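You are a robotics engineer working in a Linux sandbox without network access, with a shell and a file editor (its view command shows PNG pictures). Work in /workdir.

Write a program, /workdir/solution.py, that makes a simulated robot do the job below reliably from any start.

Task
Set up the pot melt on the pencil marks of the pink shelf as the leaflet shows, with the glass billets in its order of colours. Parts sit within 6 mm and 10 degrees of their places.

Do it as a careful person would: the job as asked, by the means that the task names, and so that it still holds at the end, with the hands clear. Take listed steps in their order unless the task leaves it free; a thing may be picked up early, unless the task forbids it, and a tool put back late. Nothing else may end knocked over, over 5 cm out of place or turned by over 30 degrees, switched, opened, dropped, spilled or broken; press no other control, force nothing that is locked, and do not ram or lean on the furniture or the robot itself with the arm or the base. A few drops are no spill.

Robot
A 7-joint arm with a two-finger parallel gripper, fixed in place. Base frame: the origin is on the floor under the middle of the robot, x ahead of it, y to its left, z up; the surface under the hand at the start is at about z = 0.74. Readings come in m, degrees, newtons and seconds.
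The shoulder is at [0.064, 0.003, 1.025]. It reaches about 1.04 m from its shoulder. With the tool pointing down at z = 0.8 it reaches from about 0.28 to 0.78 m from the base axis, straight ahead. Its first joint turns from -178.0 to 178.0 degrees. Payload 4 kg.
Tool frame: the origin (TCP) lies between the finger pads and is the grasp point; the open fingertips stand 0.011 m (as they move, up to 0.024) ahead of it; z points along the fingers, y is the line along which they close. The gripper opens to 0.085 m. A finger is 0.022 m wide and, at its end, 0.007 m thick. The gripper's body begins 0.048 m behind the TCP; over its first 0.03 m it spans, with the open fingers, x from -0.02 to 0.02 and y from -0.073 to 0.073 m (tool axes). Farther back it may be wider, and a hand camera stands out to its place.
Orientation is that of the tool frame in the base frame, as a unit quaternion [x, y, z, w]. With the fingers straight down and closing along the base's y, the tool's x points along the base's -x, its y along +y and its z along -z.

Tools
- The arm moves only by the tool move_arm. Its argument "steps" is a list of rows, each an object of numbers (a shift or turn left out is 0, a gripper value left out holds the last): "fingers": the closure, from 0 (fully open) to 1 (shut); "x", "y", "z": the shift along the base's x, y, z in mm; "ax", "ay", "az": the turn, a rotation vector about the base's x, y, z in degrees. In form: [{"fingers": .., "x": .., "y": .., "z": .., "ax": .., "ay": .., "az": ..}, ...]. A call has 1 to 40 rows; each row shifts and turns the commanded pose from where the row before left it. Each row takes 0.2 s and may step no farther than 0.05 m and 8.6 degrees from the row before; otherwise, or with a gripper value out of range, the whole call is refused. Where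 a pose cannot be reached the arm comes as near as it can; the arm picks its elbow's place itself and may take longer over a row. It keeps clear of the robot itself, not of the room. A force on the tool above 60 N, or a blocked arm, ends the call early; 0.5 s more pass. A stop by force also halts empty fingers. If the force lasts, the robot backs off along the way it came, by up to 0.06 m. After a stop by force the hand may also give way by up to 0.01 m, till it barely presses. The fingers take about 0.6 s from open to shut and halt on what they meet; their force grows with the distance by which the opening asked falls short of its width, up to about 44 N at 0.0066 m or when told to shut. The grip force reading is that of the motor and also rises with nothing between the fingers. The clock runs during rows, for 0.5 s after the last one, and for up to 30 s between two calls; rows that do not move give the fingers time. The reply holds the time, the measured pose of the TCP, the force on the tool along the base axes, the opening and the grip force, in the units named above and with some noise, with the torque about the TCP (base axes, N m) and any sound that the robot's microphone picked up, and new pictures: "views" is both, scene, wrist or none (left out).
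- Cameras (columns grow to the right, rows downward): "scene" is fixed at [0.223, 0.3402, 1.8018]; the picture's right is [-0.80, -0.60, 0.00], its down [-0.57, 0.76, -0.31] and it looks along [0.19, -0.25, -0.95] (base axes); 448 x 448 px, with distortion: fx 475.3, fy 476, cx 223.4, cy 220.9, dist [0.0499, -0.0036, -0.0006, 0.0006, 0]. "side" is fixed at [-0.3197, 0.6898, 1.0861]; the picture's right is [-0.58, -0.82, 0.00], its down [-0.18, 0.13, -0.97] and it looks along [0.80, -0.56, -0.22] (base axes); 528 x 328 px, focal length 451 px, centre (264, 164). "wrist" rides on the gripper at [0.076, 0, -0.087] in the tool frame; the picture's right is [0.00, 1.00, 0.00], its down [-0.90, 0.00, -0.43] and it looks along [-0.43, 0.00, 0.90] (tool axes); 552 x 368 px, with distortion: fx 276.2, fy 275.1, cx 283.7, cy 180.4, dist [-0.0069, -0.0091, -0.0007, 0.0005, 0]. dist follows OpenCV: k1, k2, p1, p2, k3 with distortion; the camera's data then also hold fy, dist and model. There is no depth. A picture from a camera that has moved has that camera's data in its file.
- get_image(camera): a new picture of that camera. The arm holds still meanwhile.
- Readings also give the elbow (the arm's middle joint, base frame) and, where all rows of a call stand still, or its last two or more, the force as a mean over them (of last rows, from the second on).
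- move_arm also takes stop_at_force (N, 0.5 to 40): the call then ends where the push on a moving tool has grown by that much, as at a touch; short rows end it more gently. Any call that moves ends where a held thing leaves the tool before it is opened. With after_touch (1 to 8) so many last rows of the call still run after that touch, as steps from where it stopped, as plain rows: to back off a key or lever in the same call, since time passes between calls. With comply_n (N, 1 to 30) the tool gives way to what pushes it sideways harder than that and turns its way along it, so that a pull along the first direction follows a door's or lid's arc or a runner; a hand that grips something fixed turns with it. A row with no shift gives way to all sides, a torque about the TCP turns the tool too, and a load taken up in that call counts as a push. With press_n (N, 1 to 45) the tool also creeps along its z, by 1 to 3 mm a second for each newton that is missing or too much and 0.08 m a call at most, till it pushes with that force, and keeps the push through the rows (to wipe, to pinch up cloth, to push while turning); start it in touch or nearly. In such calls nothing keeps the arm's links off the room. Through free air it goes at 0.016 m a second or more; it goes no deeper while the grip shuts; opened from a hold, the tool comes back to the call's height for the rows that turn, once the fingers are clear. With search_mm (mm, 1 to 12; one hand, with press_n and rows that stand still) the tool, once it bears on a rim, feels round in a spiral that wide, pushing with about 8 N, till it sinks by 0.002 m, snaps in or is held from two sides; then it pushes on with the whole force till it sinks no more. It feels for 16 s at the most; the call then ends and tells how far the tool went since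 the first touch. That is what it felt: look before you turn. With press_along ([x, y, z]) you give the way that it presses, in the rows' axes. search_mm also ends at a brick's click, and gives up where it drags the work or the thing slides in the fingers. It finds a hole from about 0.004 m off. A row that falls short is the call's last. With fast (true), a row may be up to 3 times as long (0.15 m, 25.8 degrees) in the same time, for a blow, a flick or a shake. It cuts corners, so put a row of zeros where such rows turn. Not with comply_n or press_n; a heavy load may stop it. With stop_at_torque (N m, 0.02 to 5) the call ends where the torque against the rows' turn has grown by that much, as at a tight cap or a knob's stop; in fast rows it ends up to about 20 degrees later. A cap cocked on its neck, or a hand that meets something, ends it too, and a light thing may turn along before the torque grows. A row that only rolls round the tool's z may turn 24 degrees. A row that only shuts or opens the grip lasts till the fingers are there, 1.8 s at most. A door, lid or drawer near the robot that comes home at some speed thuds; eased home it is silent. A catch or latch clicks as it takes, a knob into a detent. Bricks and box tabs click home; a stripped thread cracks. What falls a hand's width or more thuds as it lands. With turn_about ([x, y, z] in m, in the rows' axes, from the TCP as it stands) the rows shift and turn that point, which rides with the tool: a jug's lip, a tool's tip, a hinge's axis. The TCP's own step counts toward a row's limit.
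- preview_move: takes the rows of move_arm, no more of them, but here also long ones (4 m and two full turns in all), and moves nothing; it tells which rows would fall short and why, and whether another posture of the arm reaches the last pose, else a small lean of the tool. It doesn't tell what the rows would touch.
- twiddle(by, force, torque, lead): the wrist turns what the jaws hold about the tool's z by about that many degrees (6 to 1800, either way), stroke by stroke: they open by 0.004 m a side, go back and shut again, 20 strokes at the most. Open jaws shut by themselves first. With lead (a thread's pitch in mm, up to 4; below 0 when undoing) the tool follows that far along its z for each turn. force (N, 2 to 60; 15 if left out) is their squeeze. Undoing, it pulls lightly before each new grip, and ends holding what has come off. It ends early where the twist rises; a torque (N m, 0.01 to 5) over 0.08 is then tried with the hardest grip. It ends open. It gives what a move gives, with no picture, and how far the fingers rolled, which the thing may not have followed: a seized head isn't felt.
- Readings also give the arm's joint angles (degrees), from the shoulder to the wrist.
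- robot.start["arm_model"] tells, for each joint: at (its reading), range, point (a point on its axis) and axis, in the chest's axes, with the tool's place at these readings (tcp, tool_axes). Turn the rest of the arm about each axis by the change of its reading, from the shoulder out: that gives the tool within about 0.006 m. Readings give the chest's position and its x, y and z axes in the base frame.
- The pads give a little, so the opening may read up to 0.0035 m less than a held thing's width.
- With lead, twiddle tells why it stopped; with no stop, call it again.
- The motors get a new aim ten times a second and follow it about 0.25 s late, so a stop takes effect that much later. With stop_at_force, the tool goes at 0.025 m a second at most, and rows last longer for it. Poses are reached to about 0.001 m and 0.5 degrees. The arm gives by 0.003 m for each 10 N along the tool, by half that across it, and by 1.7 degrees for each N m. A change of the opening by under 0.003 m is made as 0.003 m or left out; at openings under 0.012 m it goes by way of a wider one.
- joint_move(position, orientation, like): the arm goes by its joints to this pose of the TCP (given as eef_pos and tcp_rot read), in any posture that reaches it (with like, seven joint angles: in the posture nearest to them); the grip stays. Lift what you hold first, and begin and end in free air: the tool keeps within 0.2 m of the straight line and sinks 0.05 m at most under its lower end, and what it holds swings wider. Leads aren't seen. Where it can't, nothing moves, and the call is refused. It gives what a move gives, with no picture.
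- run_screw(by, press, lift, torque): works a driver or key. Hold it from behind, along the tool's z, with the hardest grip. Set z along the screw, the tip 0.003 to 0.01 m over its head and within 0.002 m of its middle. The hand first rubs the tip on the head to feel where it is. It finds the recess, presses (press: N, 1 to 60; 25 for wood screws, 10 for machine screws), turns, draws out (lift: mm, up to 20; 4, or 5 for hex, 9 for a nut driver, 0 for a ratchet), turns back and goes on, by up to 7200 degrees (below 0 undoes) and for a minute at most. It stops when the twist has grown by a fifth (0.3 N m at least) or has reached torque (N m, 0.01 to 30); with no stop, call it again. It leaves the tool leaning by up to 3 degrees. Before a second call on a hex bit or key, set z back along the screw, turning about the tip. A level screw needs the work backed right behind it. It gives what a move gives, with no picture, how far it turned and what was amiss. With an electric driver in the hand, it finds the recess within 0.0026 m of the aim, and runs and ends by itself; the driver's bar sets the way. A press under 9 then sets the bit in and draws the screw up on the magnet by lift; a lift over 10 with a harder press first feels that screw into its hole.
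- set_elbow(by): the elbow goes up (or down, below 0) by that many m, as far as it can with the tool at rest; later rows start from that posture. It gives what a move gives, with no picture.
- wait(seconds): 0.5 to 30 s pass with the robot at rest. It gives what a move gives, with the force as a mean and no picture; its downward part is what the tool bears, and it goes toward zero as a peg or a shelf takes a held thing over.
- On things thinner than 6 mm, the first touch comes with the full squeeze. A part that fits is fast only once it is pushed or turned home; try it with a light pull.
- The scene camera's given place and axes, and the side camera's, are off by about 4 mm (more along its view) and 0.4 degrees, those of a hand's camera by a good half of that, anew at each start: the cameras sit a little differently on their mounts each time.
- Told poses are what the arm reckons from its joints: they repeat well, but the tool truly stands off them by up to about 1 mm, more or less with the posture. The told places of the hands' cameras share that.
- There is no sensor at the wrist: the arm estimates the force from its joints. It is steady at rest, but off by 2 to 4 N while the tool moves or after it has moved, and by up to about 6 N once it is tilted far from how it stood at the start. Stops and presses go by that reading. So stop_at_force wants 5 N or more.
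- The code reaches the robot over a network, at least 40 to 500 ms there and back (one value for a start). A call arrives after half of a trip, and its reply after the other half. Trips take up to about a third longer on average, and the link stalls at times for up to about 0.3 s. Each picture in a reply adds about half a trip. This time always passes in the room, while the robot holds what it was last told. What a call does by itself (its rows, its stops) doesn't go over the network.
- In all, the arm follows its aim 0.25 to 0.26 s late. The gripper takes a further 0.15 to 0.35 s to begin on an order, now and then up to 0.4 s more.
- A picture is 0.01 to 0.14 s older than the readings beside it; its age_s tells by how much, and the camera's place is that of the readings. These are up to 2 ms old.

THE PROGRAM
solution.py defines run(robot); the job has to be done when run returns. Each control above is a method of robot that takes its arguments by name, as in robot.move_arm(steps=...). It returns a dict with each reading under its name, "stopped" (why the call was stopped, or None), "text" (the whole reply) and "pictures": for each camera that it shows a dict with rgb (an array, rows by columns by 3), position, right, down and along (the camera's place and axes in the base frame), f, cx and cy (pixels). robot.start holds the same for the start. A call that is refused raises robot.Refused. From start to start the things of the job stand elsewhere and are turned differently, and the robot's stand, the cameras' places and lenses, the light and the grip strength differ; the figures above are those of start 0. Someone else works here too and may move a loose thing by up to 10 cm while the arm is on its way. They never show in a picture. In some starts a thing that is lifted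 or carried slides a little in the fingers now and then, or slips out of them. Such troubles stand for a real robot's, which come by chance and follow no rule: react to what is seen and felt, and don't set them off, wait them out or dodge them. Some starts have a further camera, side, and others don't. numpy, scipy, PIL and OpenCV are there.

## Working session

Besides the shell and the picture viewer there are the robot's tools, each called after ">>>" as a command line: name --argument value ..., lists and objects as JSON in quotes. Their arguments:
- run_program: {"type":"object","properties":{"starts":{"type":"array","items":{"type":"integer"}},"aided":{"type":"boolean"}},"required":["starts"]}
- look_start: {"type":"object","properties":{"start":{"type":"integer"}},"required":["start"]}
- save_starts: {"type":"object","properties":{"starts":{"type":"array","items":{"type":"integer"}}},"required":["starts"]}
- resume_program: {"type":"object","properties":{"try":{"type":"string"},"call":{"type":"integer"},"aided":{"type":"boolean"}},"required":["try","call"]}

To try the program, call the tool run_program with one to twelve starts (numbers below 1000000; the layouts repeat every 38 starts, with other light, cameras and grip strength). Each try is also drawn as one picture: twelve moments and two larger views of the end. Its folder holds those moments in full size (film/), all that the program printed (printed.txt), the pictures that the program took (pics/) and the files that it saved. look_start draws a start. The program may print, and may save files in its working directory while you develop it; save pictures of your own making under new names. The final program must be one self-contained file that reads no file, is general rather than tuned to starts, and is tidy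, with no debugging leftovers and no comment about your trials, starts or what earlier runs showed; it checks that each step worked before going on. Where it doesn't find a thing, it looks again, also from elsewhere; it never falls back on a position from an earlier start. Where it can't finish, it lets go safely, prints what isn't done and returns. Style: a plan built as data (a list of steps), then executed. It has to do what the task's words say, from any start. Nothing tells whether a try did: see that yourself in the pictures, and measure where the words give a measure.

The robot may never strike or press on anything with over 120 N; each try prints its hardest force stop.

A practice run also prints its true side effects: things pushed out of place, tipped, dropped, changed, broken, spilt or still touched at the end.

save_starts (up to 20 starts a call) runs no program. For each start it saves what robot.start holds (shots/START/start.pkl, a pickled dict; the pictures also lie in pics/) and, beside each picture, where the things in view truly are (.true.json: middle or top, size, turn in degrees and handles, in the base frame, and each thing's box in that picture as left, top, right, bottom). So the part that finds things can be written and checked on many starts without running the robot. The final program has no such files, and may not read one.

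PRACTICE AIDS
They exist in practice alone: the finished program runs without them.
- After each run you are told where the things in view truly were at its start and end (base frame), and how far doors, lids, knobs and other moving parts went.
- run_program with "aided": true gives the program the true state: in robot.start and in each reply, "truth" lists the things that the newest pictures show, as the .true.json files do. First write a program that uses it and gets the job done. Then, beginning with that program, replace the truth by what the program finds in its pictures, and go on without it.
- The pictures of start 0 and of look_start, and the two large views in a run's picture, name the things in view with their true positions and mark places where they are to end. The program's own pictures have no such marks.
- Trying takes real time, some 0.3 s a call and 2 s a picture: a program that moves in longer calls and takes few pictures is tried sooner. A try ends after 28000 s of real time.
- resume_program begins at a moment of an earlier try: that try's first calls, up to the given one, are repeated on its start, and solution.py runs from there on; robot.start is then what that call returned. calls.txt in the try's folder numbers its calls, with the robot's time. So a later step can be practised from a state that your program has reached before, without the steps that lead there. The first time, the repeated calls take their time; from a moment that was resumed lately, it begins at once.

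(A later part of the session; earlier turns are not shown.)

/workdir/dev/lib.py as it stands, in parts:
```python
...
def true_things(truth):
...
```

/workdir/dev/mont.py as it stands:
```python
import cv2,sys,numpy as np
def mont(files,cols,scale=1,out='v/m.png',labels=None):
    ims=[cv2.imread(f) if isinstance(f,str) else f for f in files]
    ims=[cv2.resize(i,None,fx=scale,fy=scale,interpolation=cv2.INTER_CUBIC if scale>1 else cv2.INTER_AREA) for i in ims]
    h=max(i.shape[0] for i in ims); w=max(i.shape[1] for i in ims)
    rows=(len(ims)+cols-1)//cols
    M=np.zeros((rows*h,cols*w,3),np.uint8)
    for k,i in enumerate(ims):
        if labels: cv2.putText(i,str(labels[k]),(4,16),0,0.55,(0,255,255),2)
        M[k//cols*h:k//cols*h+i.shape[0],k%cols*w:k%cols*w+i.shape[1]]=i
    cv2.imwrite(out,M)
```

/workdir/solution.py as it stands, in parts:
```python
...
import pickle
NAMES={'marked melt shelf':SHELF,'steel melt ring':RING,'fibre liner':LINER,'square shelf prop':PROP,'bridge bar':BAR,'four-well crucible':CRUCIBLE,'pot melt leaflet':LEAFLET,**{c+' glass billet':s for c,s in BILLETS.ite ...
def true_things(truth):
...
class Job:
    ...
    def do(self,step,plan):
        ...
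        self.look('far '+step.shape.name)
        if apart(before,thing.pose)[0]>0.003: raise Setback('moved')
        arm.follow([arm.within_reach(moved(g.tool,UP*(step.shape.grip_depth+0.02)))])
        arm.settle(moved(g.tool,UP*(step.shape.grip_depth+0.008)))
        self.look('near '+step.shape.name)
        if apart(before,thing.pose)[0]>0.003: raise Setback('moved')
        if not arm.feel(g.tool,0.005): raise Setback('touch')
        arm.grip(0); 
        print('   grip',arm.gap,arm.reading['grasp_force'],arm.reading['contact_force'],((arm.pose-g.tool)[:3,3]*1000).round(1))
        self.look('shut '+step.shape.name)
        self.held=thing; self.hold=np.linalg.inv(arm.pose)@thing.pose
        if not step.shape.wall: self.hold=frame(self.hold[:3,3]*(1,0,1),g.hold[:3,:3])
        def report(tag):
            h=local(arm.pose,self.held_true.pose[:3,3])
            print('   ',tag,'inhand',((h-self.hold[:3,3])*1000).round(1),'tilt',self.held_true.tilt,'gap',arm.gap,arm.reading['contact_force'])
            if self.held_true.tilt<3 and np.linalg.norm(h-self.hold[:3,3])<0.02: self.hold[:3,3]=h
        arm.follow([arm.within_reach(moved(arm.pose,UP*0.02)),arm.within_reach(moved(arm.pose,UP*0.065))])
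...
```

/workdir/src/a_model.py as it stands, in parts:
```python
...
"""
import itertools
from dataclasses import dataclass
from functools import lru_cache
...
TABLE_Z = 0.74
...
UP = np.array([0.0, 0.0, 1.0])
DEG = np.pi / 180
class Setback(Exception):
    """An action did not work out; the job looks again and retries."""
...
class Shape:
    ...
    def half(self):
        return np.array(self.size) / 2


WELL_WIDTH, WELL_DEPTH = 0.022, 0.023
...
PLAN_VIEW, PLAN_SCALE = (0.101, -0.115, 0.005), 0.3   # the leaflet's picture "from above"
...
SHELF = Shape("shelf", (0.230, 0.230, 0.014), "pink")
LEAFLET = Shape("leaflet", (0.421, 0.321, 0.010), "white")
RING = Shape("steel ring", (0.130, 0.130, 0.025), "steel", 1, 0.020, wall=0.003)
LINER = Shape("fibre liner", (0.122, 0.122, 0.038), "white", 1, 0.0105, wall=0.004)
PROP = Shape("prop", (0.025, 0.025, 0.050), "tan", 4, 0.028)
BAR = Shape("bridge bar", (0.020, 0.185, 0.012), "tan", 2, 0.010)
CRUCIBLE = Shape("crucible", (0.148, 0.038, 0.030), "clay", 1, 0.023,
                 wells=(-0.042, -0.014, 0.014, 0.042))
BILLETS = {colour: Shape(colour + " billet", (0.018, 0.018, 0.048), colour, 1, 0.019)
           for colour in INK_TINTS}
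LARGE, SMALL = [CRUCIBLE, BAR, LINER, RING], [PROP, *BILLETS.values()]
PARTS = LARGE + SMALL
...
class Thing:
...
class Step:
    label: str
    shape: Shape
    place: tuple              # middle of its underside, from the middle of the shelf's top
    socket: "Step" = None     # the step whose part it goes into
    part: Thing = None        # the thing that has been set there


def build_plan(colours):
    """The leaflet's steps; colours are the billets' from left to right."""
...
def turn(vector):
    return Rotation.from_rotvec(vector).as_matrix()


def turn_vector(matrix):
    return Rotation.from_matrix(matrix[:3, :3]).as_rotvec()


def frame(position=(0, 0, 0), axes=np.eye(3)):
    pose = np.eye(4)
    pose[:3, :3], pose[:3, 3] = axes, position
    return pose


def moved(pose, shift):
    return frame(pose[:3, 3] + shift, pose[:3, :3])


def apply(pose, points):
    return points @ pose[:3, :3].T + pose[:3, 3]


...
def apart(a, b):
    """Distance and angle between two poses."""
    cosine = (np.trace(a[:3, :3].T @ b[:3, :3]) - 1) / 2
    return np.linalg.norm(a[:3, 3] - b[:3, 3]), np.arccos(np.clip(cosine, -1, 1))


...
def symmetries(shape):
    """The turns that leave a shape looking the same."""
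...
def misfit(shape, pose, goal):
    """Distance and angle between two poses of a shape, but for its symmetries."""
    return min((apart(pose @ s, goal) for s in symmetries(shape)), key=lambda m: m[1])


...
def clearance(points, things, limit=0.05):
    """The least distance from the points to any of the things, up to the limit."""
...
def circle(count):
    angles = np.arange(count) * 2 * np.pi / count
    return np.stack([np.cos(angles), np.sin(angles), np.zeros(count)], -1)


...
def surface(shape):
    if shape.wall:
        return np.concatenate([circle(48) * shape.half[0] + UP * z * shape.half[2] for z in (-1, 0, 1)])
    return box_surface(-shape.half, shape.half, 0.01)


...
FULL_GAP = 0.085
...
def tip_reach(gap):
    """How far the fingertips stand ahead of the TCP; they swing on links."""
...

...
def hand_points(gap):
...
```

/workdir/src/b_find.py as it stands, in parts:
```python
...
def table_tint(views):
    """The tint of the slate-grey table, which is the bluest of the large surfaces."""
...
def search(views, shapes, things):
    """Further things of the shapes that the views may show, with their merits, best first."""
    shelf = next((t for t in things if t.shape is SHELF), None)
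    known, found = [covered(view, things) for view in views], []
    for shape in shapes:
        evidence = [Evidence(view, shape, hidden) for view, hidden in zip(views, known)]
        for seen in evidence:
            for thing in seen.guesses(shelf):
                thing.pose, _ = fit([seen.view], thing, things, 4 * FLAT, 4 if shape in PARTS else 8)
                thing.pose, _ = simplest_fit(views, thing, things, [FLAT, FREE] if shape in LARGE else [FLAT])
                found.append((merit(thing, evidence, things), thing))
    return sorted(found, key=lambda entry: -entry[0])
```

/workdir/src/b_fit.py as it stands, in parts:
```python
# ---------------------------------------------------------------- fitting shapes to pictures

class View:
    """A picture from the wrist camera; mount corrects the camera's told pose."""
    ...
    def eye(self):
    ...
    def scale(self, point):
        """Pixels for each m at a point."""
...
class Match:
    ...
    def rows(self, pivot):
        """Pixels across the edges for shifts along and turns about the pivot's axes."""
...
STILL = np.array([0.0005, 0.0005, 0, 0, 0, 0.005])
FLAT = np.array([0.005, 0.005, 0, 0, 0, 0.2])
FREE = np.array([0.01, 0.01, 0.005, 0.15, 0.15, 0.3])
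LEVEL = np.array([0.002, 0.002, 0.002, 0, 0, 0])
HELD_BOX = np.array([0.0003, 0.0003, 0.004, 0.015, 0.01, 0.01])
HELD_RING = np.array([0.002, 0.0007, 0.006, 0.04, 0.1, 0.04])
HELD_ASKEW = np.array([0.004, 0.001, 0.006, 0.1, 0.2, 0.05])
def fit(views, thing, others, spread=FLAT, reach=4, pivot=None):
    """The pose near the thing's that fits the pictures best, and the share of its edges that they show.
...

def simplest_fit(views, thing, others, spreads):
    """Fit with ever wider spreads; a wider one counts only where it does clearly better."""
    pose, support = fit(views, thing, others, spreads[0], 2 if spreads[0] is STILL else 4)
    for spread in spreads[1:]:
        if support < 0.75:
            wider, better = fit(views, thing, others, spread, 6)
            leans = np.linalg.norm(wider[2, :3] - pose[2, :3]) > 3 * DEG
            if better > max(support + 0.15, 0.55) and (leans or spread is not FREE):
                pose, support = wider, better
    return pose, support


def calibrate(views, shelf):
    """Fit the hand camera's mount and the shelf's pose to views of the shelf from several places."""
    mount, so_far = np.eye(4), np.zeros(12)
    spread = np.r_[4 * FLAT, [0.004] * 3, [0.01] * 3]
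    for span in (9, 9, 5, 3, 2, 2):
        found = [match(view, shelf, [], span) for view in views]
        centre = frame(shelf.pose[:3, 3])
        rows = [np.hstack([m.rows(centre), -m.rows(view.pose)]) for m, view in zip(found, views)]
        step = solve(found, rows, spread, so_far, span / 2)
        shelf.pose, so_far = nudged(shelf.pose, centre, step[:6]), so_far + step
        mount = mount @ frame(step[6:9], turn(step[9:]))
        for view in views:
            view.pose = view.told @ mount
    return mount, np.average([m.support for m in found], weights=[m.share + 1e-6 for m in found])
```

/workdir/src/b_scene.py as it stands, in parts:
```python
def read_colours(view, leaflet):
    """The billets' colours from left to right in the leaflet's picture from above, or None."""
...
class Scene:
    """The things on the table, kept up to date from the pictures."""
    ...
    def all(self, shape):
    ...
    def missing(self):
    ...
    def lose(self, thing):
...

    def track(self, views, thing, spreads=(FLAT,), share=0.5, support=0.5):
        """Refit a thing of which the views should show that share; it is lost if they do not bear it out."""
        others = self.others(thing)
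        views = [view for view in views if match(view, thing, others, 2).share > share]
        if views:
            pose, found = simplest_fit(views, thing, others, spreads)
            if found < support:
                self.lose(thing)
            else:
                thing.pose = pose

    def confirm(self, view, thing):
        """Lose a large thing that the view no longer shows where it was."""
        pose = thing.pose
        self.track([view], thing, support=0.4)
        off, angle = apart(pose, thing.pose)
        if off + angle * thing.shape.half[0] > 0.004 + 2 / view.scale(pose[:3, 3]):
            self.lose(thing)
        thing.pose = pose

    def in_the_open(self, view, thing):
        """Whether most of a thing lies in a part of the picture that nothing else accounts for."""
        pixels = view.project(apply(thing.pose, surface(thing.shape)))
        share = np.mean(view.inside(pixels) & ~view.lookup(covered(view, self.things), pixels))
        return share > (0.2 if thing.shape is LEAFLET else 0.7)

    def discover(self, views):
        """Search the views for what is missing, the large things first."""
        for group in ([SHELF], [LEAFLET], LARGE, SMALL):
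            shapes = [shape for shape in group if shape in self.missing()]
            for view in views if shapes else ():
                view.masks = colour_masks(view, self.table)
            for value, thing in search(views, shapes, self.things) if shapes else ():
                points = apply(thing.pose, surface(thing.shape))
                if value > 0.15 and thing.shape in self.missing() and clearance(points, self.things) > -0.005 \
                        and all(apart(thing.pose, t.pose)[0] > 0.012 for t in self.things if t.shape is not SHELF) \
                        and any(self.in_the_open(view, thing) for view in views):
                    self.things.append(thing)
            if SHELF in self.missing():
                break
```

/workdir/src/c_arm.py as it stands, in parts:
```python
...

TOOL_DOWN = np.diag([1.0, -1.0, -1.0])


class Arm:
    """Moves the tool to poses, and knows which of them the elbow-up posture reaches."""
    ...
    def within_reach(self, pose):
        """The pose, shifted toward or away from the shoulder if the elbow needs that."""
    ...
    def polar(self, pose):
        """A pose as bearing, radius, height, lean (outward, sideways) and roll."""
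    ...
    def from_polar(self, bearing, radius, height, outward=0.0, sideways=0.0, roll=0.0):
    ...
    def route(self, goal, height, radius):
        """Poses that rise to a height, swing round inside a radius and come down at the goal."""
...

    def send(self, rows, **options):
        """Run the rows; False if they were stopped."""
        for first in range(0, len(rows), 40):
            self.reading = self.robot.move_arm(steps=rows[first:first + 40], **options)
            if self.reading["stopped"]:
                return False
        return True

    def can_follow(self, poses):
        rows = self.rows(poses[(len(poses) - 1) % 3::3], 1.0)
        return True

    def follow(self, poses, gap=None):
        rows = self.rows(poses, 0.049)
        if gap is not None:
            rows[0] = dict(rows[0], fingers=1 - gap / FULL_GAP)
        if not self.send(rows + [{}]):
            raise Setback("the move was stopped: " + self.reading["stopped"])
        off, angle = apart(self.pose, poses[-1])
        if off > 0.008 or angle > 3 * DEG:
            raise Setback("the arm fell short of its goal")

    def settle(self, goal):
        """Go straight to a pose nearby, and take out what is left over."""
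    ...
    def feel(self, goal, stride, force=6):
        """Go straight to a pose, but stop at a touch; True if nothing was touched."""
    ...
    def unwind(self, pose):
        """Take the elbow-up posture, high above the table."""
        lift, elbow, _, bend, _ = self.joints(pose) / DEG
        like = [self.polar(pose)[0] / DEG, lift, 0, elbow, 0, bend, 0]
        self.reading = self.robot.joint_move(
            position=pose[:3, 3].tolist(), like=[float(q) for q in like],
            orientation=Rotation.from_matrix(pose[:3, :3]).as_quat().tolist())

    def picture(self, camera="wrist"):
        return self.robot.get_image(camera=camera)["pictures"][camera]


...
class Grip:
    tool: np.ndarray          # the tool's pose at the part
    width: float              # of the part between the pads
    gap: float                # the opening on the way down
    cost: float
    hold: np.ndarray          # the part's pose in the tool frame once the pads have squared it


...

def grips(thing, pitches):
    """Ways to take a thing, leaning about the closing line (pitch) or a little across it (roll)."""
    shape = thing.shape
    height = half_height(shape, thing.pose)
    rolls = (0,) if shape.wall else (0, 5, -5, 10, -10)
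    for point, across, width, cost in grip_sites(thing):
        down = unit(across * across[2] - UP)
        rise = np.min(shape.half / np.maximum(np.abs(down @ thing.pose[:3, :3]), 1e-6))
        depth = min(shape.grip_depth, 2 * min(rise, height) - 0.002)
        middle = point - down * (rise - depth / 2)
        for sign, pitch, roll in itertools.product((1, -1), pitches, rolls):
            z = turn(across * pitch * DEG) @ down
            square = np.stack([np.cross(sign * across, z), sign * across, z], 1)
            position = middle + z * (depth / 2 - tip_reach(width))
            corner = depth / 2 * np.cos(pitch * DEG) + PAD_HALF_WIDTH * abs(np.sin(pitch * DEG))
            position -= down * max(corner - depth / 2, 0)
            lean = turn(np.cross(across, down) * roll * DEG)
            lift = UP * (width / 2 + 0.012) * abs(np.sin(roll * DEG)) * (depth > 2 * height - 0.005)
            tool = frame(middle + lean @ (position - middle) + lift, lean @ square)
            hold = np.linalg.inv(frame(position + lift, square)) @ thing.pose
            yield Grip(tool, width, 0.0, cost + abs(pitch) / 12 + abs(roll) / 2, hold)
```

```bash
cd /workdir && python - <<'EOF'
p='src/b_fit.py'; s=open(p).read()
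old=s[s.index("def simplest_fit"):s.index("def calibrate")]
new='''def fit_resting(views, thing, others):
    """Fit a thing as it stands; a large one may also turn out to lean on something."""
    pose, support = fit(views, thing, others)
    if support < 0.75 and thing.shape in LARGE:
        leaning, better = fit(views, thing, others, FREE, 6)
        if better > max(support + 0.15, 0.55) and np.linalg.norm(leaning[2, :3] - pose[2, :3]) > 3 * DEG:
            return leaning, better
    return pose, support


'''
s=s.replace(old,new); open(p,'w').write(s)
p='src/b_find.py'; s=open(p).read()
s=s.replace("simplest_fit(views, thing, things, [FLAT, FREE] if shape in LARGE else [FLAT])","fit_resting(views, thing, things)"); open(p,'w').write(s)
p='src/b_scene.py'; s=open(p).read()
s=s.replace("def track(self, views, thing, spreads=(FLAT,), share=0.5, support=0.5):","def track(self, views, thing, share=0.5):")
s=s.replace('''            pose, found = simplest_fit(views, thing, others, spreads)
            if found < support:
''','''            pose, support = fit_resting(views, thing, others)
            if support < 0.5:
''').replace("self.track([view], thing, support=0.4)","self.track([view], thing, 0.4)")
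s=s.replace("if off + angle * thing.shape.half[0] > 0.004 + 2 / view.scale(pose[:3, 3]):","if off + angle * thing.shape.half[0] > thing.shape.half[0] / 35 + 2 / view.scale(pose[:3, 3]):")
open(p,'w').write(s)

p='src/a_model.py'; s=open(p).read()
s=s.replace('''    socket: "Step" = None     # the step whose part it goes into
''','''    socket: "Step" = None     # the step whose part it goes into
    heading: float = 0.0      # its turn against the shelf
''')
open(p,'w').write(s)

p='src/c_arm.py'; s=open(p).read()
s=s.replace('''    def send(self, rows, **options):
        """Run the rows; False if they were stopped."""
        for first in range(0, len(rows), 40):
            self.reading = self.robot.move_arm(steps=rows[first:first + 40], **options)
''','''    def call(self, control, **arguments):
        try:
            self.reading = control(**arguments)
        except self.robot.Refused as refusal:
            raise Setback(f"the robot refused a move: {refusal}") from refusal

    def send(self, rows, **options):
        """Run the rows; False if they were stopped."""
        for first in range(0, len(rows), 40):
            self.call(self.robot.move_arm, steps=rows[first:first + 40], **options)
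''')
a=s.index("    def can_follow"); b=s.index("    def follow")
s=s[:a]+s[b:]
s=s.replace('''        self.reading = self.robot.joint_move(
            position=pose[:3, 3].tolist(), like=[float(q) for q in like],
            orientation=Rotation.from_matrix(pose[:3, :3]).as_quat().tolist())

    def picture(self, camera="wrist"):
        return self.robot.get_image(camera=camera)["pictures"][camera]
''','''        self.call(self.robot.joint_move, position=pose[:3, 3].tolist(), like=[float(q) for q in like],
                  orientation=Rotation.from_matrix(pose[:3, :3]).as_quat().tolist())

    def picture(self):
        return self.robot.get_image(camera="wrist")["pictures"]["wrist"]
''')
s=s.replace('''    gap: float                # the opening on the way down
    cost: float
    hold: np.ndarray          # the part's pose in the tool frame once the pads have squared it
''','''    skew: float               # the angle between the pads and the part's faces
    cost: float
    gap: float = 0.0          # the opening on the way down
''')
s=s.replace('''            hold = np.linalg.inv(frame(position + lift, square)) @ thing.pose
            yield Grip(tool, width, 0.0, cost + abs(pitch) / 12 + abs(roll) / 2, hold)
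''','''            yield Grip(tool, width, abs(roll) * DEG, cost + abs(pitch) / 12 + abs(roll) / 2)
''')
s=s.replace("def grips(thing, pitches):","def grips(thing):").replace('''    rolls = (0,) if shape.wall else (0, 5, -5, 10, -10)
''','''    pitches, rolls = ((0,), (0,)) if shape.wall else (range(-50, 55, 5), (0, 5, -5, 10, -10))
''')
s+='''

def room(points, things, limit=0.015):
    """The least distance from the points to the things and the table, up to the limit."""
    return min(clearance(points, things, limit), points[:, 2].min() - TABLE_Z + 0.004)


def hand_room(tool, gap, things):
    """The room that the hand has at a pose and on its way down to it."""
    points = apply(tool, hand_points(round(gap, 3)))
    return room(np.vstack([points, points[::3] + UP * 0.03]), things, 0.012)


def choose_grip(arm, thing, goal, others):
    """The easiest way to take a thing and set it down at a goal: the grip and which of
    the shape's symmetries the thing ends in. None if there is no way."""
    best, best_cost = None, np.inf
    for grip in sorted(grips(thing), key=lambda g: g.cost):
        if grip.cost >= best_cost:
            break
        strain = max(arm.strain(grip.tool), arm.strain(arm.within_reach(moved(grip.tool, UP * 0.05))))
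        relation, endings = np.linalg.inv(thing.pose) @ grip.tool, []
        for symmetry in symmetries(thing.shape) if strain <= 1 else ():
            tool = goal @ symmetry @ relation
            end_strain = max(arm.strain(tool), arm.strain(moved(tool, UP * 0.06))) if tool[2, 2] < -0.6 else np.inf
            if end_strain <= 1:
                endings.append((grip.cost + 2 * (strain + end_strain), tool, symmetry))
        if not any(cost < best_cost for cost, _, _ in endings):
            continue
        spare, grip.gap = max((min(hand_room(grip.tool, grip.width + margin, others), margin / 2), grip.width + margin)
                              for margin in (0.018, 0.012, 0.008, 0.005))
        for cost, tool, symmetry in endings if spare >= 0.002 else ():
            cost += max(0, 0.007 - spare) * 600
            end_spare = hand_room(tool, grip.width + RELEASE, others) if cost < best_cost else 0
            cost += max(0, 0.005 - end_spare) * 800
            if end_spare >= 0.001 and cost < best_cost:
                best, best_cost = (grip, symmetry), cost
    return best
'''
s=s.replace('''TOOL_DOWN = np.diag([1.0, -1.0, -1.0])
''','''TOOL_DOWN = np.diag([1.0, -1.0, -1.0])
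RELEASE = 0.008           # how much the fingers open to let go
''')
open(p,'w').write(s)
EOF
cat > src/d_job.py <<'EOF'


# ---------------------------------------------------------------- the job

HIGH_Z = 1.12             # for the TCP: clear of the leaflet
CARRY_Z = 0.805           # for the lowest point of the hand and its load: clear of loose parts
TOLERANCE = (0.004, 7 * DEG)
SPARE_ROUNDS = 30
NUDGES = [np.zeros(3)] * 2 + list(circle(5) * 0.0012) + list(-circle(5) * 0.0025)


@dataclass
class Load:
    thing: Thing
    grip: Grip
    hold: np.ndarray          # the thing's pose in the tool frame
    origin: np.ndarray        # where it was taken from


class Job:
    def __init__(self, robot):
        self.arm, self.scene = Arm(robot), Scene()
        self.mount = np.eye(4)
        self.shelf = self.load = None
        self.right = None     # the direction in which the leaflet's left-to-right runs on the shelf
        self.spots = []       # where the parts stood at first
        self.plan = []

    # ---- moving

    def travel(self, goal, gap=None):
        """Go to a pose by the lowest route that keeps the hand and its load clear of everything."""
        arm, load = self.arm, self.load
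        points = np.vstack([hand_points(round(opening, 3)) for opening in {arm.gap, gap or arm.gap}])
        if load:
            points = np.vstack([points, apply(load.hold, surface(load.thing.shape))])
        things = self.scene.others(load and load.thing)
        ends = [apply(pose, points) for pose in (arm.pose, goal)]
        start_room, goal_room = (room(end, things) for end in ends)
        floor = CARRY_Z + max(pose[2, 3] - end[:, 2].min() for pose, end in zip((arm.pose, goal), ends))
        heights = floor + np.array([0, 0.03, 0.06, 0.09, 0.13, 0.2, 0.3]) if self.scene.all(LEAFLET) else [HIGH_Z]
        for height, radius in itertools.product(heights, (1, 0.55, 0.42)) if goal_room > 0.002 else ():
            poses = arm.route(goal, height, radius)
            if all(room(apply(pose, points), things) > min(start_room, goal_room) - 0.001 for pose in poses):
                return arm.follow(poses, gap)
        raise Setback("there is no clear way for the hand")

    def rise(self, height):
        """Go straight up, and inward only after that, where the reach needs it."""
        pose = self.arm.pose
        self.arm.follow([self.arm.within_reach(moved(pose, UP * z)) for z in np.linspace(0, height, 5)[1:]])

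    def above(self, point, height, roll=0):
        bearing, radius = self.arm.polar(frame(point))[:2]
        return self.arm.within_reach(self.arm.from_polar(bearing, radius, height, roll=roll * DEG))

    # ---- looking

    def view(self):
        return View(self.arm.picture(), self.arm.pose, self.arm.gap, self.mount)

    def views_from(self, poses):
        """Pictures from those of the poses that the hand can get to."""
        views = []
        for pose in poses:
            if room(apply(pose, hand_points(FULL_GAP)), self.scene.things) >= 0.015:
                self.travel(pose)
                views.append(self.view())
        return views

    def update(self, views, watched=None):
        """Follow the loose things in the views, and search them for what is missing."""
        scene, resting = self.scene, [step.part for step in self.plan] + [self.load and self.load.thing]
        for thing in list(scene.things):
            if thing.shape not in PARTS:
                scene.confirm(views, thing)
            elif thing is watched:
                scene.track(views, thing, share=0.2)
            elif thing not in resting:
                scene.track(views, thing)
        scene.discover(views)

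    def survey_poses(self, far, near):
        """Poses high over the table, at so many degrees to either side of the shelf."""
        middle = self.arm.polar(self.shelf.pose)[0]
        return ([self.arm.from_polar(middle + a * DEG, 0.6, HIGH_Z, 20 * DEG) for a in far]
                + [self.arm.from_polar(middle + a * DEG, 0.42, HIGH_Z) for a in near])

    def find_shelf(self):
        """Find the shelf, and use it to correct the camera's mount; returns the views taken."""
        arm, scene, views = self.arm, self.scene, []
        start = arm.polar(arm.pose)[0]
        for swing in (0, 35, -35, -70, 70, 105, -105, -17, 17, 52, -52):
            if not scene.all(SHELF):
                views += self.views_from([arm.from_polar(start + swing * DEG, 0.55, HIGH_Z, 15 * DEG)])
                scene.table = table_tint(views)
                scene.discover(views[-1:], [[SHELF]])
        if not scene.all(SHELF):
            raise Setback("the shelf is not in sight")
        self.shelf = scene.all(SHELF)[0]
        views = self.views_from(self.survey_poses((40, 0, -40), (-28, 28)))
        scene.table = table_tint(views)
        views += self.views_from([self.above(self.shelf.pose[:3, 3], 0.93, roll) for roll in (-100, 0, 100)])
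        self.mount, support = calibrate(views, self.shelf)
        if support < 0.6:
            scene.lose(self.shelf)
            raise Setback("the shelf's marks are not where they should be")
        return views

    def find_missing(self):
        """Look where missing things were last seen, then over the whole table."""
        scene = self.scene
        rounds = [[self.above(point, height, roll) for height, roll in ((0.97, -50), (1.03, 50))]
                  for point in scene.traces[::-1] if scene.all(LEAFLET)]
        rounds += [self.survey_poses(*swings) for swings in (
            ((20, -20), (0,)), ((-60,), (-50,)), ((60,), (50,)), ((90,), (80,)), ((-90,), (-80,)))]
        for poses in rounds:
            if scene.missing():
                self.update(self.views_from(poses))
        scene.traces.clear()

    def read_leaflet(self):
        """The billets' colours from left to right, read from close by."""
        for leaflet in self.scene.all(LEAFLET):
            bearing, radius, height = self.arm.polar(frame(apply(leaflet.pose, np.array(PLAN_VIEW))))[:3]
            for roll, back in ((135, 0.13), (-135, 0.15), (90, 0.18)):
                tool = self.arm.from_polar(bearing, radius, height, 25 * DEG, 0, roll * DEG)
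                for view in self.views_from([self.arm.within_reach(moved(tool, -back * tool[:3, 2]))]):
                    pose, support = fit([view], leaflet, self.scene.others(leaflet), reach=8)
                    colours = support > 0.6 and read_colours(view, Thing(LEAFLET, pose))
                    if colours:
                        leaflet.pose, self.right = pose, pose[:3, 0]
                        return colours
            self.scene.lose(leaflet)
        raise Setback("the leaflet could not be read")

    def inspect(self):
        """Look the set-up over from two sides, and follow the parts that are no longer as they were set."""
        scene = self.scene
        views = self.views_from([self.above(self.shelf.pose[:3, 3], 1.0, roll) for roll in (-70, 70)])
        for thing in [step.part for step in self.plan if step.part in scene.things]:
            if fit(views, thing, scene.others(thing), STILL, 2)[1] < 0.55:
                scene.track(views, thing, share=0.2)
        self.update(views)
        step = self.pending()
        if step and step.shape in scene.missing():   # it may have slipped into its place
            thing = Thing(step.shape, self.goal(step))
            thing.pose, support = fit(views, thing, scene.things, reach=8)
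            if support > 0.6:
                scene.things.append(thing)

    # ---- the plan

    def goal(self, step):
        """The pose in which a step's part belongs."""
        shelf = self.shelf.pose
        if shelf[:3, 0] @ self.right < 0:
            shelf = shelf @ frame(axes=turn(UP * np.pi))
        self.right = shelf[:3, 0]
        pose = shelf @ frame(step.place + UP * (SHELF.half[2] + step.shape.half[2]), turn(UP * step.heading))
        if step.socket:
            pose_of_socket = self.goal(step.socket)
            actual = min((step.socket.part.pose @ s for s in symmetries(step.socket.shape)),
                         key=lambda p: apart(p, pose_of_socket)[1])
            pose = actual @ np.linalg.inv(pose_of_socket) @ pose
        return pose

    def pending(self):
        """Match the steps with the things that are in their places; returns the first that has none."""
        for step in self.plan:
            things = self.scene.all(step.shape) if not step.socket or step.socket.part else []
            step.part = next((thing for thing in things if np.all(
                np.less(misfit(step.shape, thing.pose, self.goal(step)), TOLERANCE))), None)
        return next((step for step in self.plan if not step.part), None)

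    def in_the_way(self, shape, pose, level):
        """The parts with their middles over a level that would keep a shape from being lifted off a pose."""
        column = np.vstack([apply(pose, surface(shape)) + UP * z for z in np.arange(0, 0.1, 0.012)])
        return [thing for thing in self.scene.things if thing.shape in PARTS and thing.pose[2, 3] > level
                and clearance(column, [thing]) < 0.0045]

    def burden(self, thing):
        return self.in_the_way(thing.shape, thing.pose, thing.pose[2, 3] + 0.003)

    def perform(self, step):
        """Set a part in the step's place, or clear away one thing that prevents it."""
        goal, placed = self.goal(step), [other.part for other in self.plan]
        spare = sorted((t for t in self.scene.all(step.shape) if t not in placed), key=lambda t: apart(t.pose, goal)[0])
        if not spare:
            raise Setback(f"no {step.shape.name} is in sight")
        blockers = [t for t in self.in_the_way(step.shape, goal, goal[2, 3] - step.shape.half[2])
                    if t not in (spare[0], step.socket and step.socket.part)]
        if blockers:
            return self.put_aside(blockers)
        if not any(self.transfer(thing, step) for thing in spare if not self.burden(thing)):
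            points = apply(spare[0].pose, surface(step.shape))
            near = [t for t in self.scene.things if t.shape in PARTS and clearance(points, [t]) < 0.04]
            self.put_aside(sorted(near, key=lambda t: (t in placed, t is not spare[0], -t.pose[2, 3])))

    def put_aside(self, things):
        """Stand the first of the things that can be moved, or what lies on it, on a free spot of the table."""
        for thing in things:
            while self.burden(thing):
                thing = self.burden(thing)[0]
            others, free = self.scene.others(thing), []
            for spot in sorted(self.spots, key=lambda spot: apart(spot, thing.pose)[0]):
                place = np.linalg.inv(self.goal(Step("", thing.shape, (0, 0, 0)))) @ spot
                step = Step("aside", thing.shape, (*place[:2, 3], -SHELF.size[2]),
                            heading=np.arctan2(place[1, 0], place[0, 0]))
                if clearance(apply(self.goal(step), surface(thing.shape)), others) > 0.013:
                    free.append(step)
            if any(self.transfer(thing, step) for step in free[:4]):
                return
        raise Setback(f"the {things[0].shape.name} cannot be taken")

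    # ---- handling a part

    def transfer(self, thing, step):
        """Take a thing to a step's place; False if no grip will do for that."""
        choice = choose_grip(self.arm, thing, self.goal(step), self.scene.others(thing))
        if choice:
            grip, symmetry = choice
            self.pick(thing, grip)
            self.set_down(lambda: self.goal(step) @ symmetry, step.socket and step.socket.part)
            self.let_go()
            self.update([self.view()], watched=thing)
            if thing not in self.scene.things:
                raise Setback(f"the {thing.shape.name} did not stay where it was set down")
        return bool(choice)

    def pick(self, thing, grip):
        arm, shape, relation = self.arm, thing.shape, np.linalg.inv(thing.pose) @ grip.tool
        over = UP * (shape.grip_depth + 0.008)
        back = arm.within_reach(moved(grip.tool, -0.12 * grip.tool[:3, 2]))
        if hand_room(back, grip.gap, self.scene.things) < 0.012:
            back = arm.within_reach(moved(grip.tool, UP * 0.12))
        for close in (False, True):
            self.travel(moved(thing.pose @ relation, over) if close else back, grip.gap)
            self.update([self.view()], watched=thing)
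            tool = thing.pose @ relation
            if thing not in self.scene.things or hand_room(tool, grip.gap, self.scene.others(thing)) < 0.001:
                raise Setback(f"the {shape.name} or a thing next to it is not where it was")
        arm.settle(moved(tool, over))
        if not arm.feel(tool, 0.005):
            raise Setback(f"the fingers met something on their way to the {shape.name}")
        arm.grip(0)
        if not grip.width - min(grip.width / 2, 0.004) < arm.gap < grip.width + 0.003:
            arm.grip(grip.gap)
            self.scene.lose(thing)
            raise Setback(f"the fingers did not close on the {shape.name}")
        hold = np.linalg.inv(arm.pose) @ thing.pose
        self.load = Load(thing, grip, moved(hold, (0, np.linalg.inv(relation)[1, 3] - hold[1, 3], 0)), thing.pose)
        self.rise(0.065)

    def measure_load(self, view):
        """See how the load sits in the fingers; it may have slid along them."""
        load, tool = self.load, self.arm.pose
        shape, others = load.thing.shape, self.scene.others(load.thing)
        pivot = tool @ frame((0, 0, tip_reach(load.grip.width) - shape.grip_depth / 2))
        spread = HELD_RING if shape.wall else HELD_BOX + np.eye(6)[3] * load.grip.skew
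        guesses = [Thing(shape, tool @ moved(load.hold, (0, 0, slide))) for slide in (0, 0.004, 0.008, 0.012)]
        fits = [fit([view], guess, others, spread, 3, pivot) for guess in guesses]
        pose, support = fits[np.argmax([support - 0.03 * n for n, (_, support) in enumerate(fits)])]
        if support < 0.45:
            askew = max((fit([view], guess, others, HELD_ASKEW, 8, pivot) for guess in guesses), key=lambda f: f[1])
            pose = askew[0] if askew[1] > 0.6 else pose if support > 0.3 else guesses[0].pose
        load.thing.pose, load.hold = pose, np.linalg.inv(tool) @ pose

    def set_down(self, goal, socket=None):
        """Lower the load till it rests at the goal, a function of the scene; where it catches, try again."""
        arm, load, scene = self.arm, self.load, self.scene
        entry = 0.0 if not socket else WELL_DEPTH if socket.shape.wells else socket.shape.size[2]

        def tool(height):
            return moved(goal() @ np.linalg.inv(load.hold), UP * height)

        def height():
            return arm.pose[2, 3] - tool(0)[2, 3]

        self.travel(tool(entry + 0.035))
        for nudge in NUDGES if socket else NUDGES[:3]:
            view = self.view()
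            self.measure_load(view)
            self.update([view], watched=socket)
            if self.shelf not in scene.things or socket not in scene.things + [None]:
                raise Setback(f"the place for the {load.thing.shape.name} has shifted")
            aim = nudge + self.parallax(view, socket)
            arm.settle(moved(tool(max(height(), entry + 0.006)), aim))
            if height() < entry + 0.012 or arm.feel(moved(tool(entry + 0.006), aim), 0.005):
                arm.settle(moved(tool(entry + 0.006), aim))
                for _ in range(2):
                    if height() > 0.002 and self.holding():
                        arm.feel(moved(tool(-0.005), aim), 0.002)
            if not self.holding():
                raise Setback(f"the {load.thing.shape.name} slipped out")
            if height() < 0.012:
                load.thing.pose = moved(arm.pose @ load.hold, -UP * height())
                return
            self.rise(0.012)
        raise Setback(f"the {load.thing.shape.name} would not go into its place")

    def parallax(self, view, socket):
        """How far a ring lies off its fitted place when its distance is judged by its size, as the load's is."""
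        if socket and socket.shape.wall:
            pose, _ = fit([view], socket, self.scene.others(socket), LEVEL, 2)
            return (pose - socket.pose)[:3, 3] * (1, 1, 0)
        return np.zeros(3)

    def holding(self):
        return self.load is not None and self.arm.gap > 0.0015

    def let_go(self):
        load, self.load = self.load, None
        if load:
            self.arm.grip(load.grip.width + RELEASE)
        self.rise(0.1)

    def recover(self):
        """After a setback: put back what is held, and take the hand up and away."""
        load = self.load
        if self.holding():
            try:
                self.rise(0.03)
                self.set_down(lambda: load.origin)
            except Setback:
                if self.holding():
                    self.arm.feel(moved(self.arm.pose, UP * (TABLE_Z - self.arm.pose[2, 3])), 0.003)
                load.thing.pose = self.arm.pose @ load.hold
        if load and not self.holding():
            load.thing.pose = self.arm.pose @ load.hold
            self.scene.lose(load.thing)
        self.let_go()

    # ---- the whole

    def straighten(self):
        """Go up and take the elbow-up posture."""
        arm = self.arm
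        bearing, _, _, _, _, roll = arm.polar(arm.pose)
        self.travel(arm.from_polar(bearing, 0.42, HIGH_Z, roll=roll))
        arm.unwind(arm.from_polar(bearing, 0.42, HIGH_Z))

    def prepare(self):
        """Make sure that the shelf, the parts and the plan are known."""
        if self.shelf not in self.scene.things:
            self.update(self.find_shelf())
            if self.plan:
                self.inspect()
        self.find_missing()
        if not self.plan:
            self.plan = build_plan(self.read_leaflet())
            self.spots = [thing.pose for thing in self.scene.things if thing.shape in PARTS]

    def execute(self):
        """Work through the plan; returns the labels of the steps that are not done."""
        troubled, last_trouble, repeats = True, None, 0
        for _ in range(sum(shape.count for shape in PARTS) + SPARE_ROUNDS):
            try:
                if troubled:
                    self.straighten()
                    if any(step.part for step in self.plan):
                        self.inspect()
                troubled = False
                self.prepare()
                if not self.pending():
                    self.inspect()
                    if not self.pending():
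                        break
                    continue
                self.perform(self.pending())
                last_trouble = None
            except Setback as trouble:
                print("Setback:", trouble)
                repeats = repeats + 1 if str(trouble) == last_trouble else 1
                troubled, last_trouble = True, str(trouble)
                with contextlib.suppress(Setback):
                    self.recover()
                if repeats == 4:
                    break
        self.pending()
        return [step.label for step in self.plan if not step.part] if self.plan else ["all steps"]


def run(robot):
    undone = Job(robot).execute()
    print("Not done: " + "; ".join(undone) if undone else "The pot melt is set up.")
EOF
python - <<'EOF'
p='/workdir/src/b_scene.py'; s=open(p).read()
a=s.index("    def confirm"); b=s.index("    def in_the_open")
s=s[:a]+'''    def confirm(self, views, thing):
        """Lose the shelf or the leaflet if the views no longer show it where it was."""
        pose, size = thing.pose, thing.shape.half[0]
        self.track(views, thing, 0.4)
        off, angle = apart(pose, thing.pose)
        thing.pose = pose
        if any(off + angle * size > size / 35 + 2 / view.scale(pose[:3, 3]) for view in views):
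            self.lose(thing)

'''.replace("if any(","if views and all(")+s[b:]
s=s.replace('''    def discover(self, views):''','''    def discover(self, views, groups=([SHELF], [LEAFLET], LARGE, SMALL)):''').replace("for group in ([SHELF], [LEAFLET], LARGE, SMALL):","for group in groups:")
open(p,'w').write(s)
p='/workdir/src/a_model.py'; s=open(p).read()
s=s.replace("import itertools\n","import contextlib\nimport itertools\n"); open(p,'w').write(s)
EOF
cat > dev/tail.py <<'EOF'


# ================= dev harness (not part of the final program)
import pickle, sys, time, traceback
NAMES={'marked melt shelf':SHELF,'steel melt ring':RING,'fibre liner':LINER,'square shelf prop':PROP,'bridge bar':BAR,'four-well crucible':CRUCIBLE,'pot melt leaflet':LEAFLET,**{c+' glass billet':s for c,s in BILLETS.items()}}
_LOG=[]; _J=[None]; _T=[[]]
def _r(x,k=1000): return (np.asarray(x)*k).round(1).tolist()
def _p(*a): print(f"[{_J[0].arm.reading['time_s']:.0f}]",*a)
def _true(thing):
    c=[t for t in _T[0] if NAMES.get(t['name']) is thing.shape]
    if not c: return ''
    t=min(c,key=lambda t:np.linalg.norm(t['centre']-thing.pose[:3,3]))
    return f"err {_r(thing.pose[:3,3]-t['centre'])} tilt {t['tilt']}"
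def _picture(self):
    r=self.robot.get_image(camera='wrist'); _T[0]=r.get('truth') or []; j=_J[0]
    _LOG.append(dict(tag=sys._getframe(2).f_code.co_name,camera='wrist',pic=r['pictures']['wrist'],truth=_T[0],tool=self.pose,gap=self.gap,t=self.reading['time_s'],mount=j.mount,table=j.scene.table,
        things=[(t.shape.name,t.pose.copy()) for t in j.scene.things],held=j.load and (j.scene.things.index(j.load.thing) if j.load.thing in j.scene.things else None),hold=j.load and j.load.hold))
    return r['pictures']['wrist']
Arm.picture=_picture
def _wrap(cls,name,before=None,after=None):
    f=getattr(cls,name)
    def g(self,*a,**k):
        st=before(self,*a,**k) if before else None
        r=f(self,*a,**k)
        if after: after(self,st,r,*a,**k)
        return r
    setattr(cls,name,g)
_wrap(Scene,'lose',lambda s,t:_p('  LOST',t.shape.name,_r(t.pose[:3,3]),'pic',len(_LOG)-1,sys._getframe(2).f_code.co_name,_true(t)))
_wrap(Scene,'discover',lambda s,*a:len(s.things),lambda s,n,r,*a:len(s.things)>n and _p('  found',[(t.shape.name,_true(t) or _r(t.pose[:3,3])) for t in s.things[n:]][:14 if n>5 else 0] or len(s.things)-n,'missing',[x.name for x in s.missing()][:4],'pic',len(_LOG)-1))
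_wrap(Job,'pick',lambda j,t,g:_p('pick',t.shape.name,'cost',round(g.cost,1),'gap',round(g.gap,3),'lean',np.round(j.arm.polar(g.tool)[3:]/DEG).tolist(),'pic',len(_LOG)),lambda j,s,r,t,g:_p('   gripped',j.arm.gap,_true(Thing(t.shape,j.load.origin))))
_wrap(Job,'measure_load',lambda j,v:j.load.hold.copy(),lambda j,h,r,v:_p('   inhand',_r((j.load.hold-h)[:3,3]),_r(turn_vector(j.load.hold@np.linalg.inv(h)),1/DEG),_true(j.load.thing)))
_wrap(Job,'set_down',None,lambda j,s,r,g,so=None:_p('   down',_r((j.arm.pose@j.load.hold-g())[:3,3]),j.arm.reading['contact_force'],j.arm.reading['stopped'] and 'stop'))
def _res(j,s,r,t,step):
    if r:
        d,a=misfit(step.shape,t.pose,j.goal(step)); _p('   result',step.label,_r((t.pose-j.goal(step))[:3,3]),round(a/DEG,1),_true(t))
    else: _p('   no grip for',t.shape.name,step.label)
_wrap(Job,'transfer',None,_res)
_wrap(Job,'find_shelf',None,lambda j,s,r:_p('mount',_r(j.mount[:3,3]),_r(turn_vector(j.mount),1/DEG),_true(j.shelf)))
_wrap(Job,'read_leaflet',None,lambda j,s,r:_p(r))
_wrap(Job,'inspect',lambda j:_p('inspect pic',len(_LOG)))
def run(robot):
    job=_J[0]=Job(robot); t0=time.process_time()
    try: print('RESULT undone',job.execute())
    except Exception: traceback.print_exc(file=sys.stdout)
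    finally:
        pickle.dump(_LOG,open('log.pkl','wb')); print('cpu',round(time.process_time()-t0),'pics',len(_LOG),'\n'+' '*1500)
EOF
cat > build.sh <<'EOF'
#!/bin/bash
cd /workdir
python - "$@" <<'PY'
import sys
parts=[open(f'src/{f}.py').read().strip('\n') for f in ('a_model','b_fit','b_find','b_scene','c_arm','d_job')]+[open(f).read().strip('\n') for f in sys.argv[1:]]
open('solution.py','w').write('\n\n\n'.join(parts)+'\n')
PY
python -m py_compile solution.py && rm -rf __pycache__; wc -l solution.py
EOF
chmod +x build.sh; ./build.sh dev/tail.py; python -m pyflakes solution.py 2>&1 | head
```

```text
1471 solution.py
python3.13: No module named pyflakes
```

```bash
cd /workdir && python - <<'EOF'
p='src/c_arm.py'; s=open(p).read()
s=s.replace("strain = max(arm.strain(grip.tool), arm.strain(arm.within_reach(moved(grip.tool, UP * 0.05))))","strain = max(arm.strain(grip.tool), arm.strain(moved(grip.tool, UP * (thing.shape.grip_depth + 0.008))))")
open(p,'w').write(s)
EOF
./build.sh dev/tail.py; cd dev; cat > t20.py <<'EOF'
# feasibility of grips over all layouts from saved truths
import json,pickle,glob,sys,time,numpy as np
sys.path.insert(0,'/workdir/dev')
from lib import *
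exec(open('/workdir/src/d_job.py').read())
class R: pass
for s in range(int(sys.argv[1]),38,2):
    T={}
    for f in glob.glob(f'/workdir/shots/{s}/pics/*.true.json'):
        d=json.load(open(f)); d=d if isinstance(d,list) else d.get('things',d)
        for t in d: T[(t['name'],tuple(t['centre']))]=t
    th=true_things(T.values()); r=R(); r.start=pickle.load(open(f'/workdir/shots/{s}/start.pkl','rb'))
    j=Job(r); j.scene.things=th
    if not j.scene.all(SHELF): print(s,'no shelf'); continue
    j.shelf=j.scene.all(SHELF)[0]; j.right=(j.scene.all(LEAFLET) or [j.shelf])[0].pose[:3,0]
    j.plan=build_plan(['teal','white','red','yellow']); out=[]; t0=time.time()
    for st in j.plan:
        placed=[o.part for o in j.plan]
        if st.socket and not st.socket.part: continue
        g=j.goal(st)
        sp=sorted((t for t in j.scene.all(st.shape) if t not in placed),key=lambda t:apart(t.pose,g)[0])
        if not sp:
            t=Thing(st.shape,g); th.append(t); st.part=t; out.append('-'); continue
        assert not j.burden(sp[0]) and not [t for t in j.in_the_way(st.shape,g,g[2,3]-st.shape.half[2]) if t is not (st.socket and st.socket.part)]
        c=choose_grip(j.arm,sp[0],g,j.scene.others(sp[0]))
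        out.append('NONE' if not c else f'{c[0].cost:.0f}'+('s' if c[0].skew else '')+('' if c[0].gap-c[0].width>0.017 else '/n'))
        sp[0].pose=g; st.part=sp[0]
    print(s,out,round(time.time()-t0))
EOF
(python t20.py 0 > o0.txt 2>&1 &) ; python t20.py 1; sleep 5; cat o0.txt
```

```text
1471 solution.py
1 ['0', '0', '0', '0', '2', '0', '0', '0', '0', '0', '0', '0', '0'] 2
3 ['0', '0', '0', '0', '1', '0', '2', '1', '0', '0', '0', '0', '0'] 2
5 ['0', '0', '0', '0', '0', '2', '2', '4s', '0', '0', '0', '0', '0'] 2
7 ['0', '0', '0', '0', '0', '0', '0', '0', '0', '0', '0', '0', '0'] 2
9 ['0', '0', '0', '0', '0', '0', '0', '0', '0', '0', '0', '0', '0'] 2
11 ['0', '0', '0', '0', '0', '0', '0', '1', '0', '0', '0', '0', '0'] 2
13 ['0', '0', '0', '0', '0', '0', '0', '0', '0', '0', '0', '0', '0'] 2
15 ['0', '0', '0/n', '0', '0', '0', '0', '0', '1', '0', '2', '0', '0'] 2
17 ['0', '0', '0', '0', '2', '2', '0', '1', '0', '0', '0', '0', '0'] 2
19 ['0', '0', '0', '0', '0', '1', '0', '1', '0', '0', '0', '0', '0'] 2
21 ['0', '0', '0', '0', '0', '0', '3', '2', '0', '0', '0', '0', '0'] 2
23 ['0', '0', '0', '0', '0', '0', '0', '0', '5s', '0', '0', '0', '0'] 2
25 ['0', '0', '1', '1', '0', '0', '0', '0', '0', '0', '0', '0', '0'] 1
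27 ['0', '0', '0', '0', '0', '0', '0', '1', '0', '0', '0', '0', '0'] 2
29 ['0', '0', '0', '0', '0', '0', '0', '1', '2', '1', '0', '0', '0'] 2
31 ['0', '0', '0', '0', '0', '0', '0', '0', '0', '0', '0', '0', '0'] 2
33 ['0', '0', '0', '0', '0', '0', '0', '0', '0', '0', '0', '0', '0'] 2
35 ['0', '0', '0', '0', '0', '1', '0', '2', '0', '0', '0', '0', '0'] 2
37 ['0', '0', '0', '0', '0', '0', '2', '0', '0', '0', '0', '0', '0'] 2
0 ['0', '0', '0', '1', '0', '0', '0', '0', '0', '0', '0', '1', '0'] 2
2 ['0', '0', '2', '0', '0', '0', '0', '1', '1', '0', '0', '0', '3'] 2
4 ['0', '0', '0', '0', '0', '0', '0', '1', '0', '0', '0', '0', '0'] 2
6 ['0', '0', '0', '0', '0', '0', '0', '0', '0', '0', '0', '0', '0'] 2
8 ['0', '0', '0', '1', '0', '0', '0', '0', '1', '0', '1', '0', '0'] 2
10 ['0', '0', '0', '0', '0', '1', '0', '0', '0', '0', '2', '0', '0'] 2
12 ['0', '0', '0', '0', '0', '0', '0', '0', '0', '1', '0', '0', '0'] 2
14 ['0', '0', '0', '0', '0', '0', '0', '0', '2s', '0', '0', '1', '0'] 2
16 ['0', '0', '0', '0', '0', '0', '1', '0', '0', '0', '0', '0', '0'] 2
18 ['0', '0', '1', '0', '0', '0', '0', '0', '0', '0', '0', '0', '0'] 2
20 ['0', '0', '0', '0', '2', '0', '0', '0', '0', '0', '1', '0', '0'] 2
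22 ['0', '0', '0', '0', '0', '0', '0', '0', '0', '0', '0', '0', '0'] 2
24 ['0', '0', '0', '0', '0', '2', '0', '0', '0', '0', '0', '0', '1'] 2
26 ['0', '0', '1', '0', '0', '0', '0', '0', '0', '0', '0', '2', '1'] 1
28 ['0', '0', '0', '0', '0', '0', '0', '0', '0', '0', '0', '0', '0'] 2
30 ['0', '0', '0', '0', '0', '0', '0', '0', '0', '1', '0', '0', '0'] 2
32 ['0', '0', '0', '0', '0', '0', '0', '2', '0', '0', '0', '0', '0'] 2
34 ['0', '0', '1', '0', '0', '0', '0', '0', '1', '0', '0', '0', '0'] 1
36 ['0', '0', '0', '0', '1', '0', '0', '2s', '0', '0', '0', '0', '0'] 2
```

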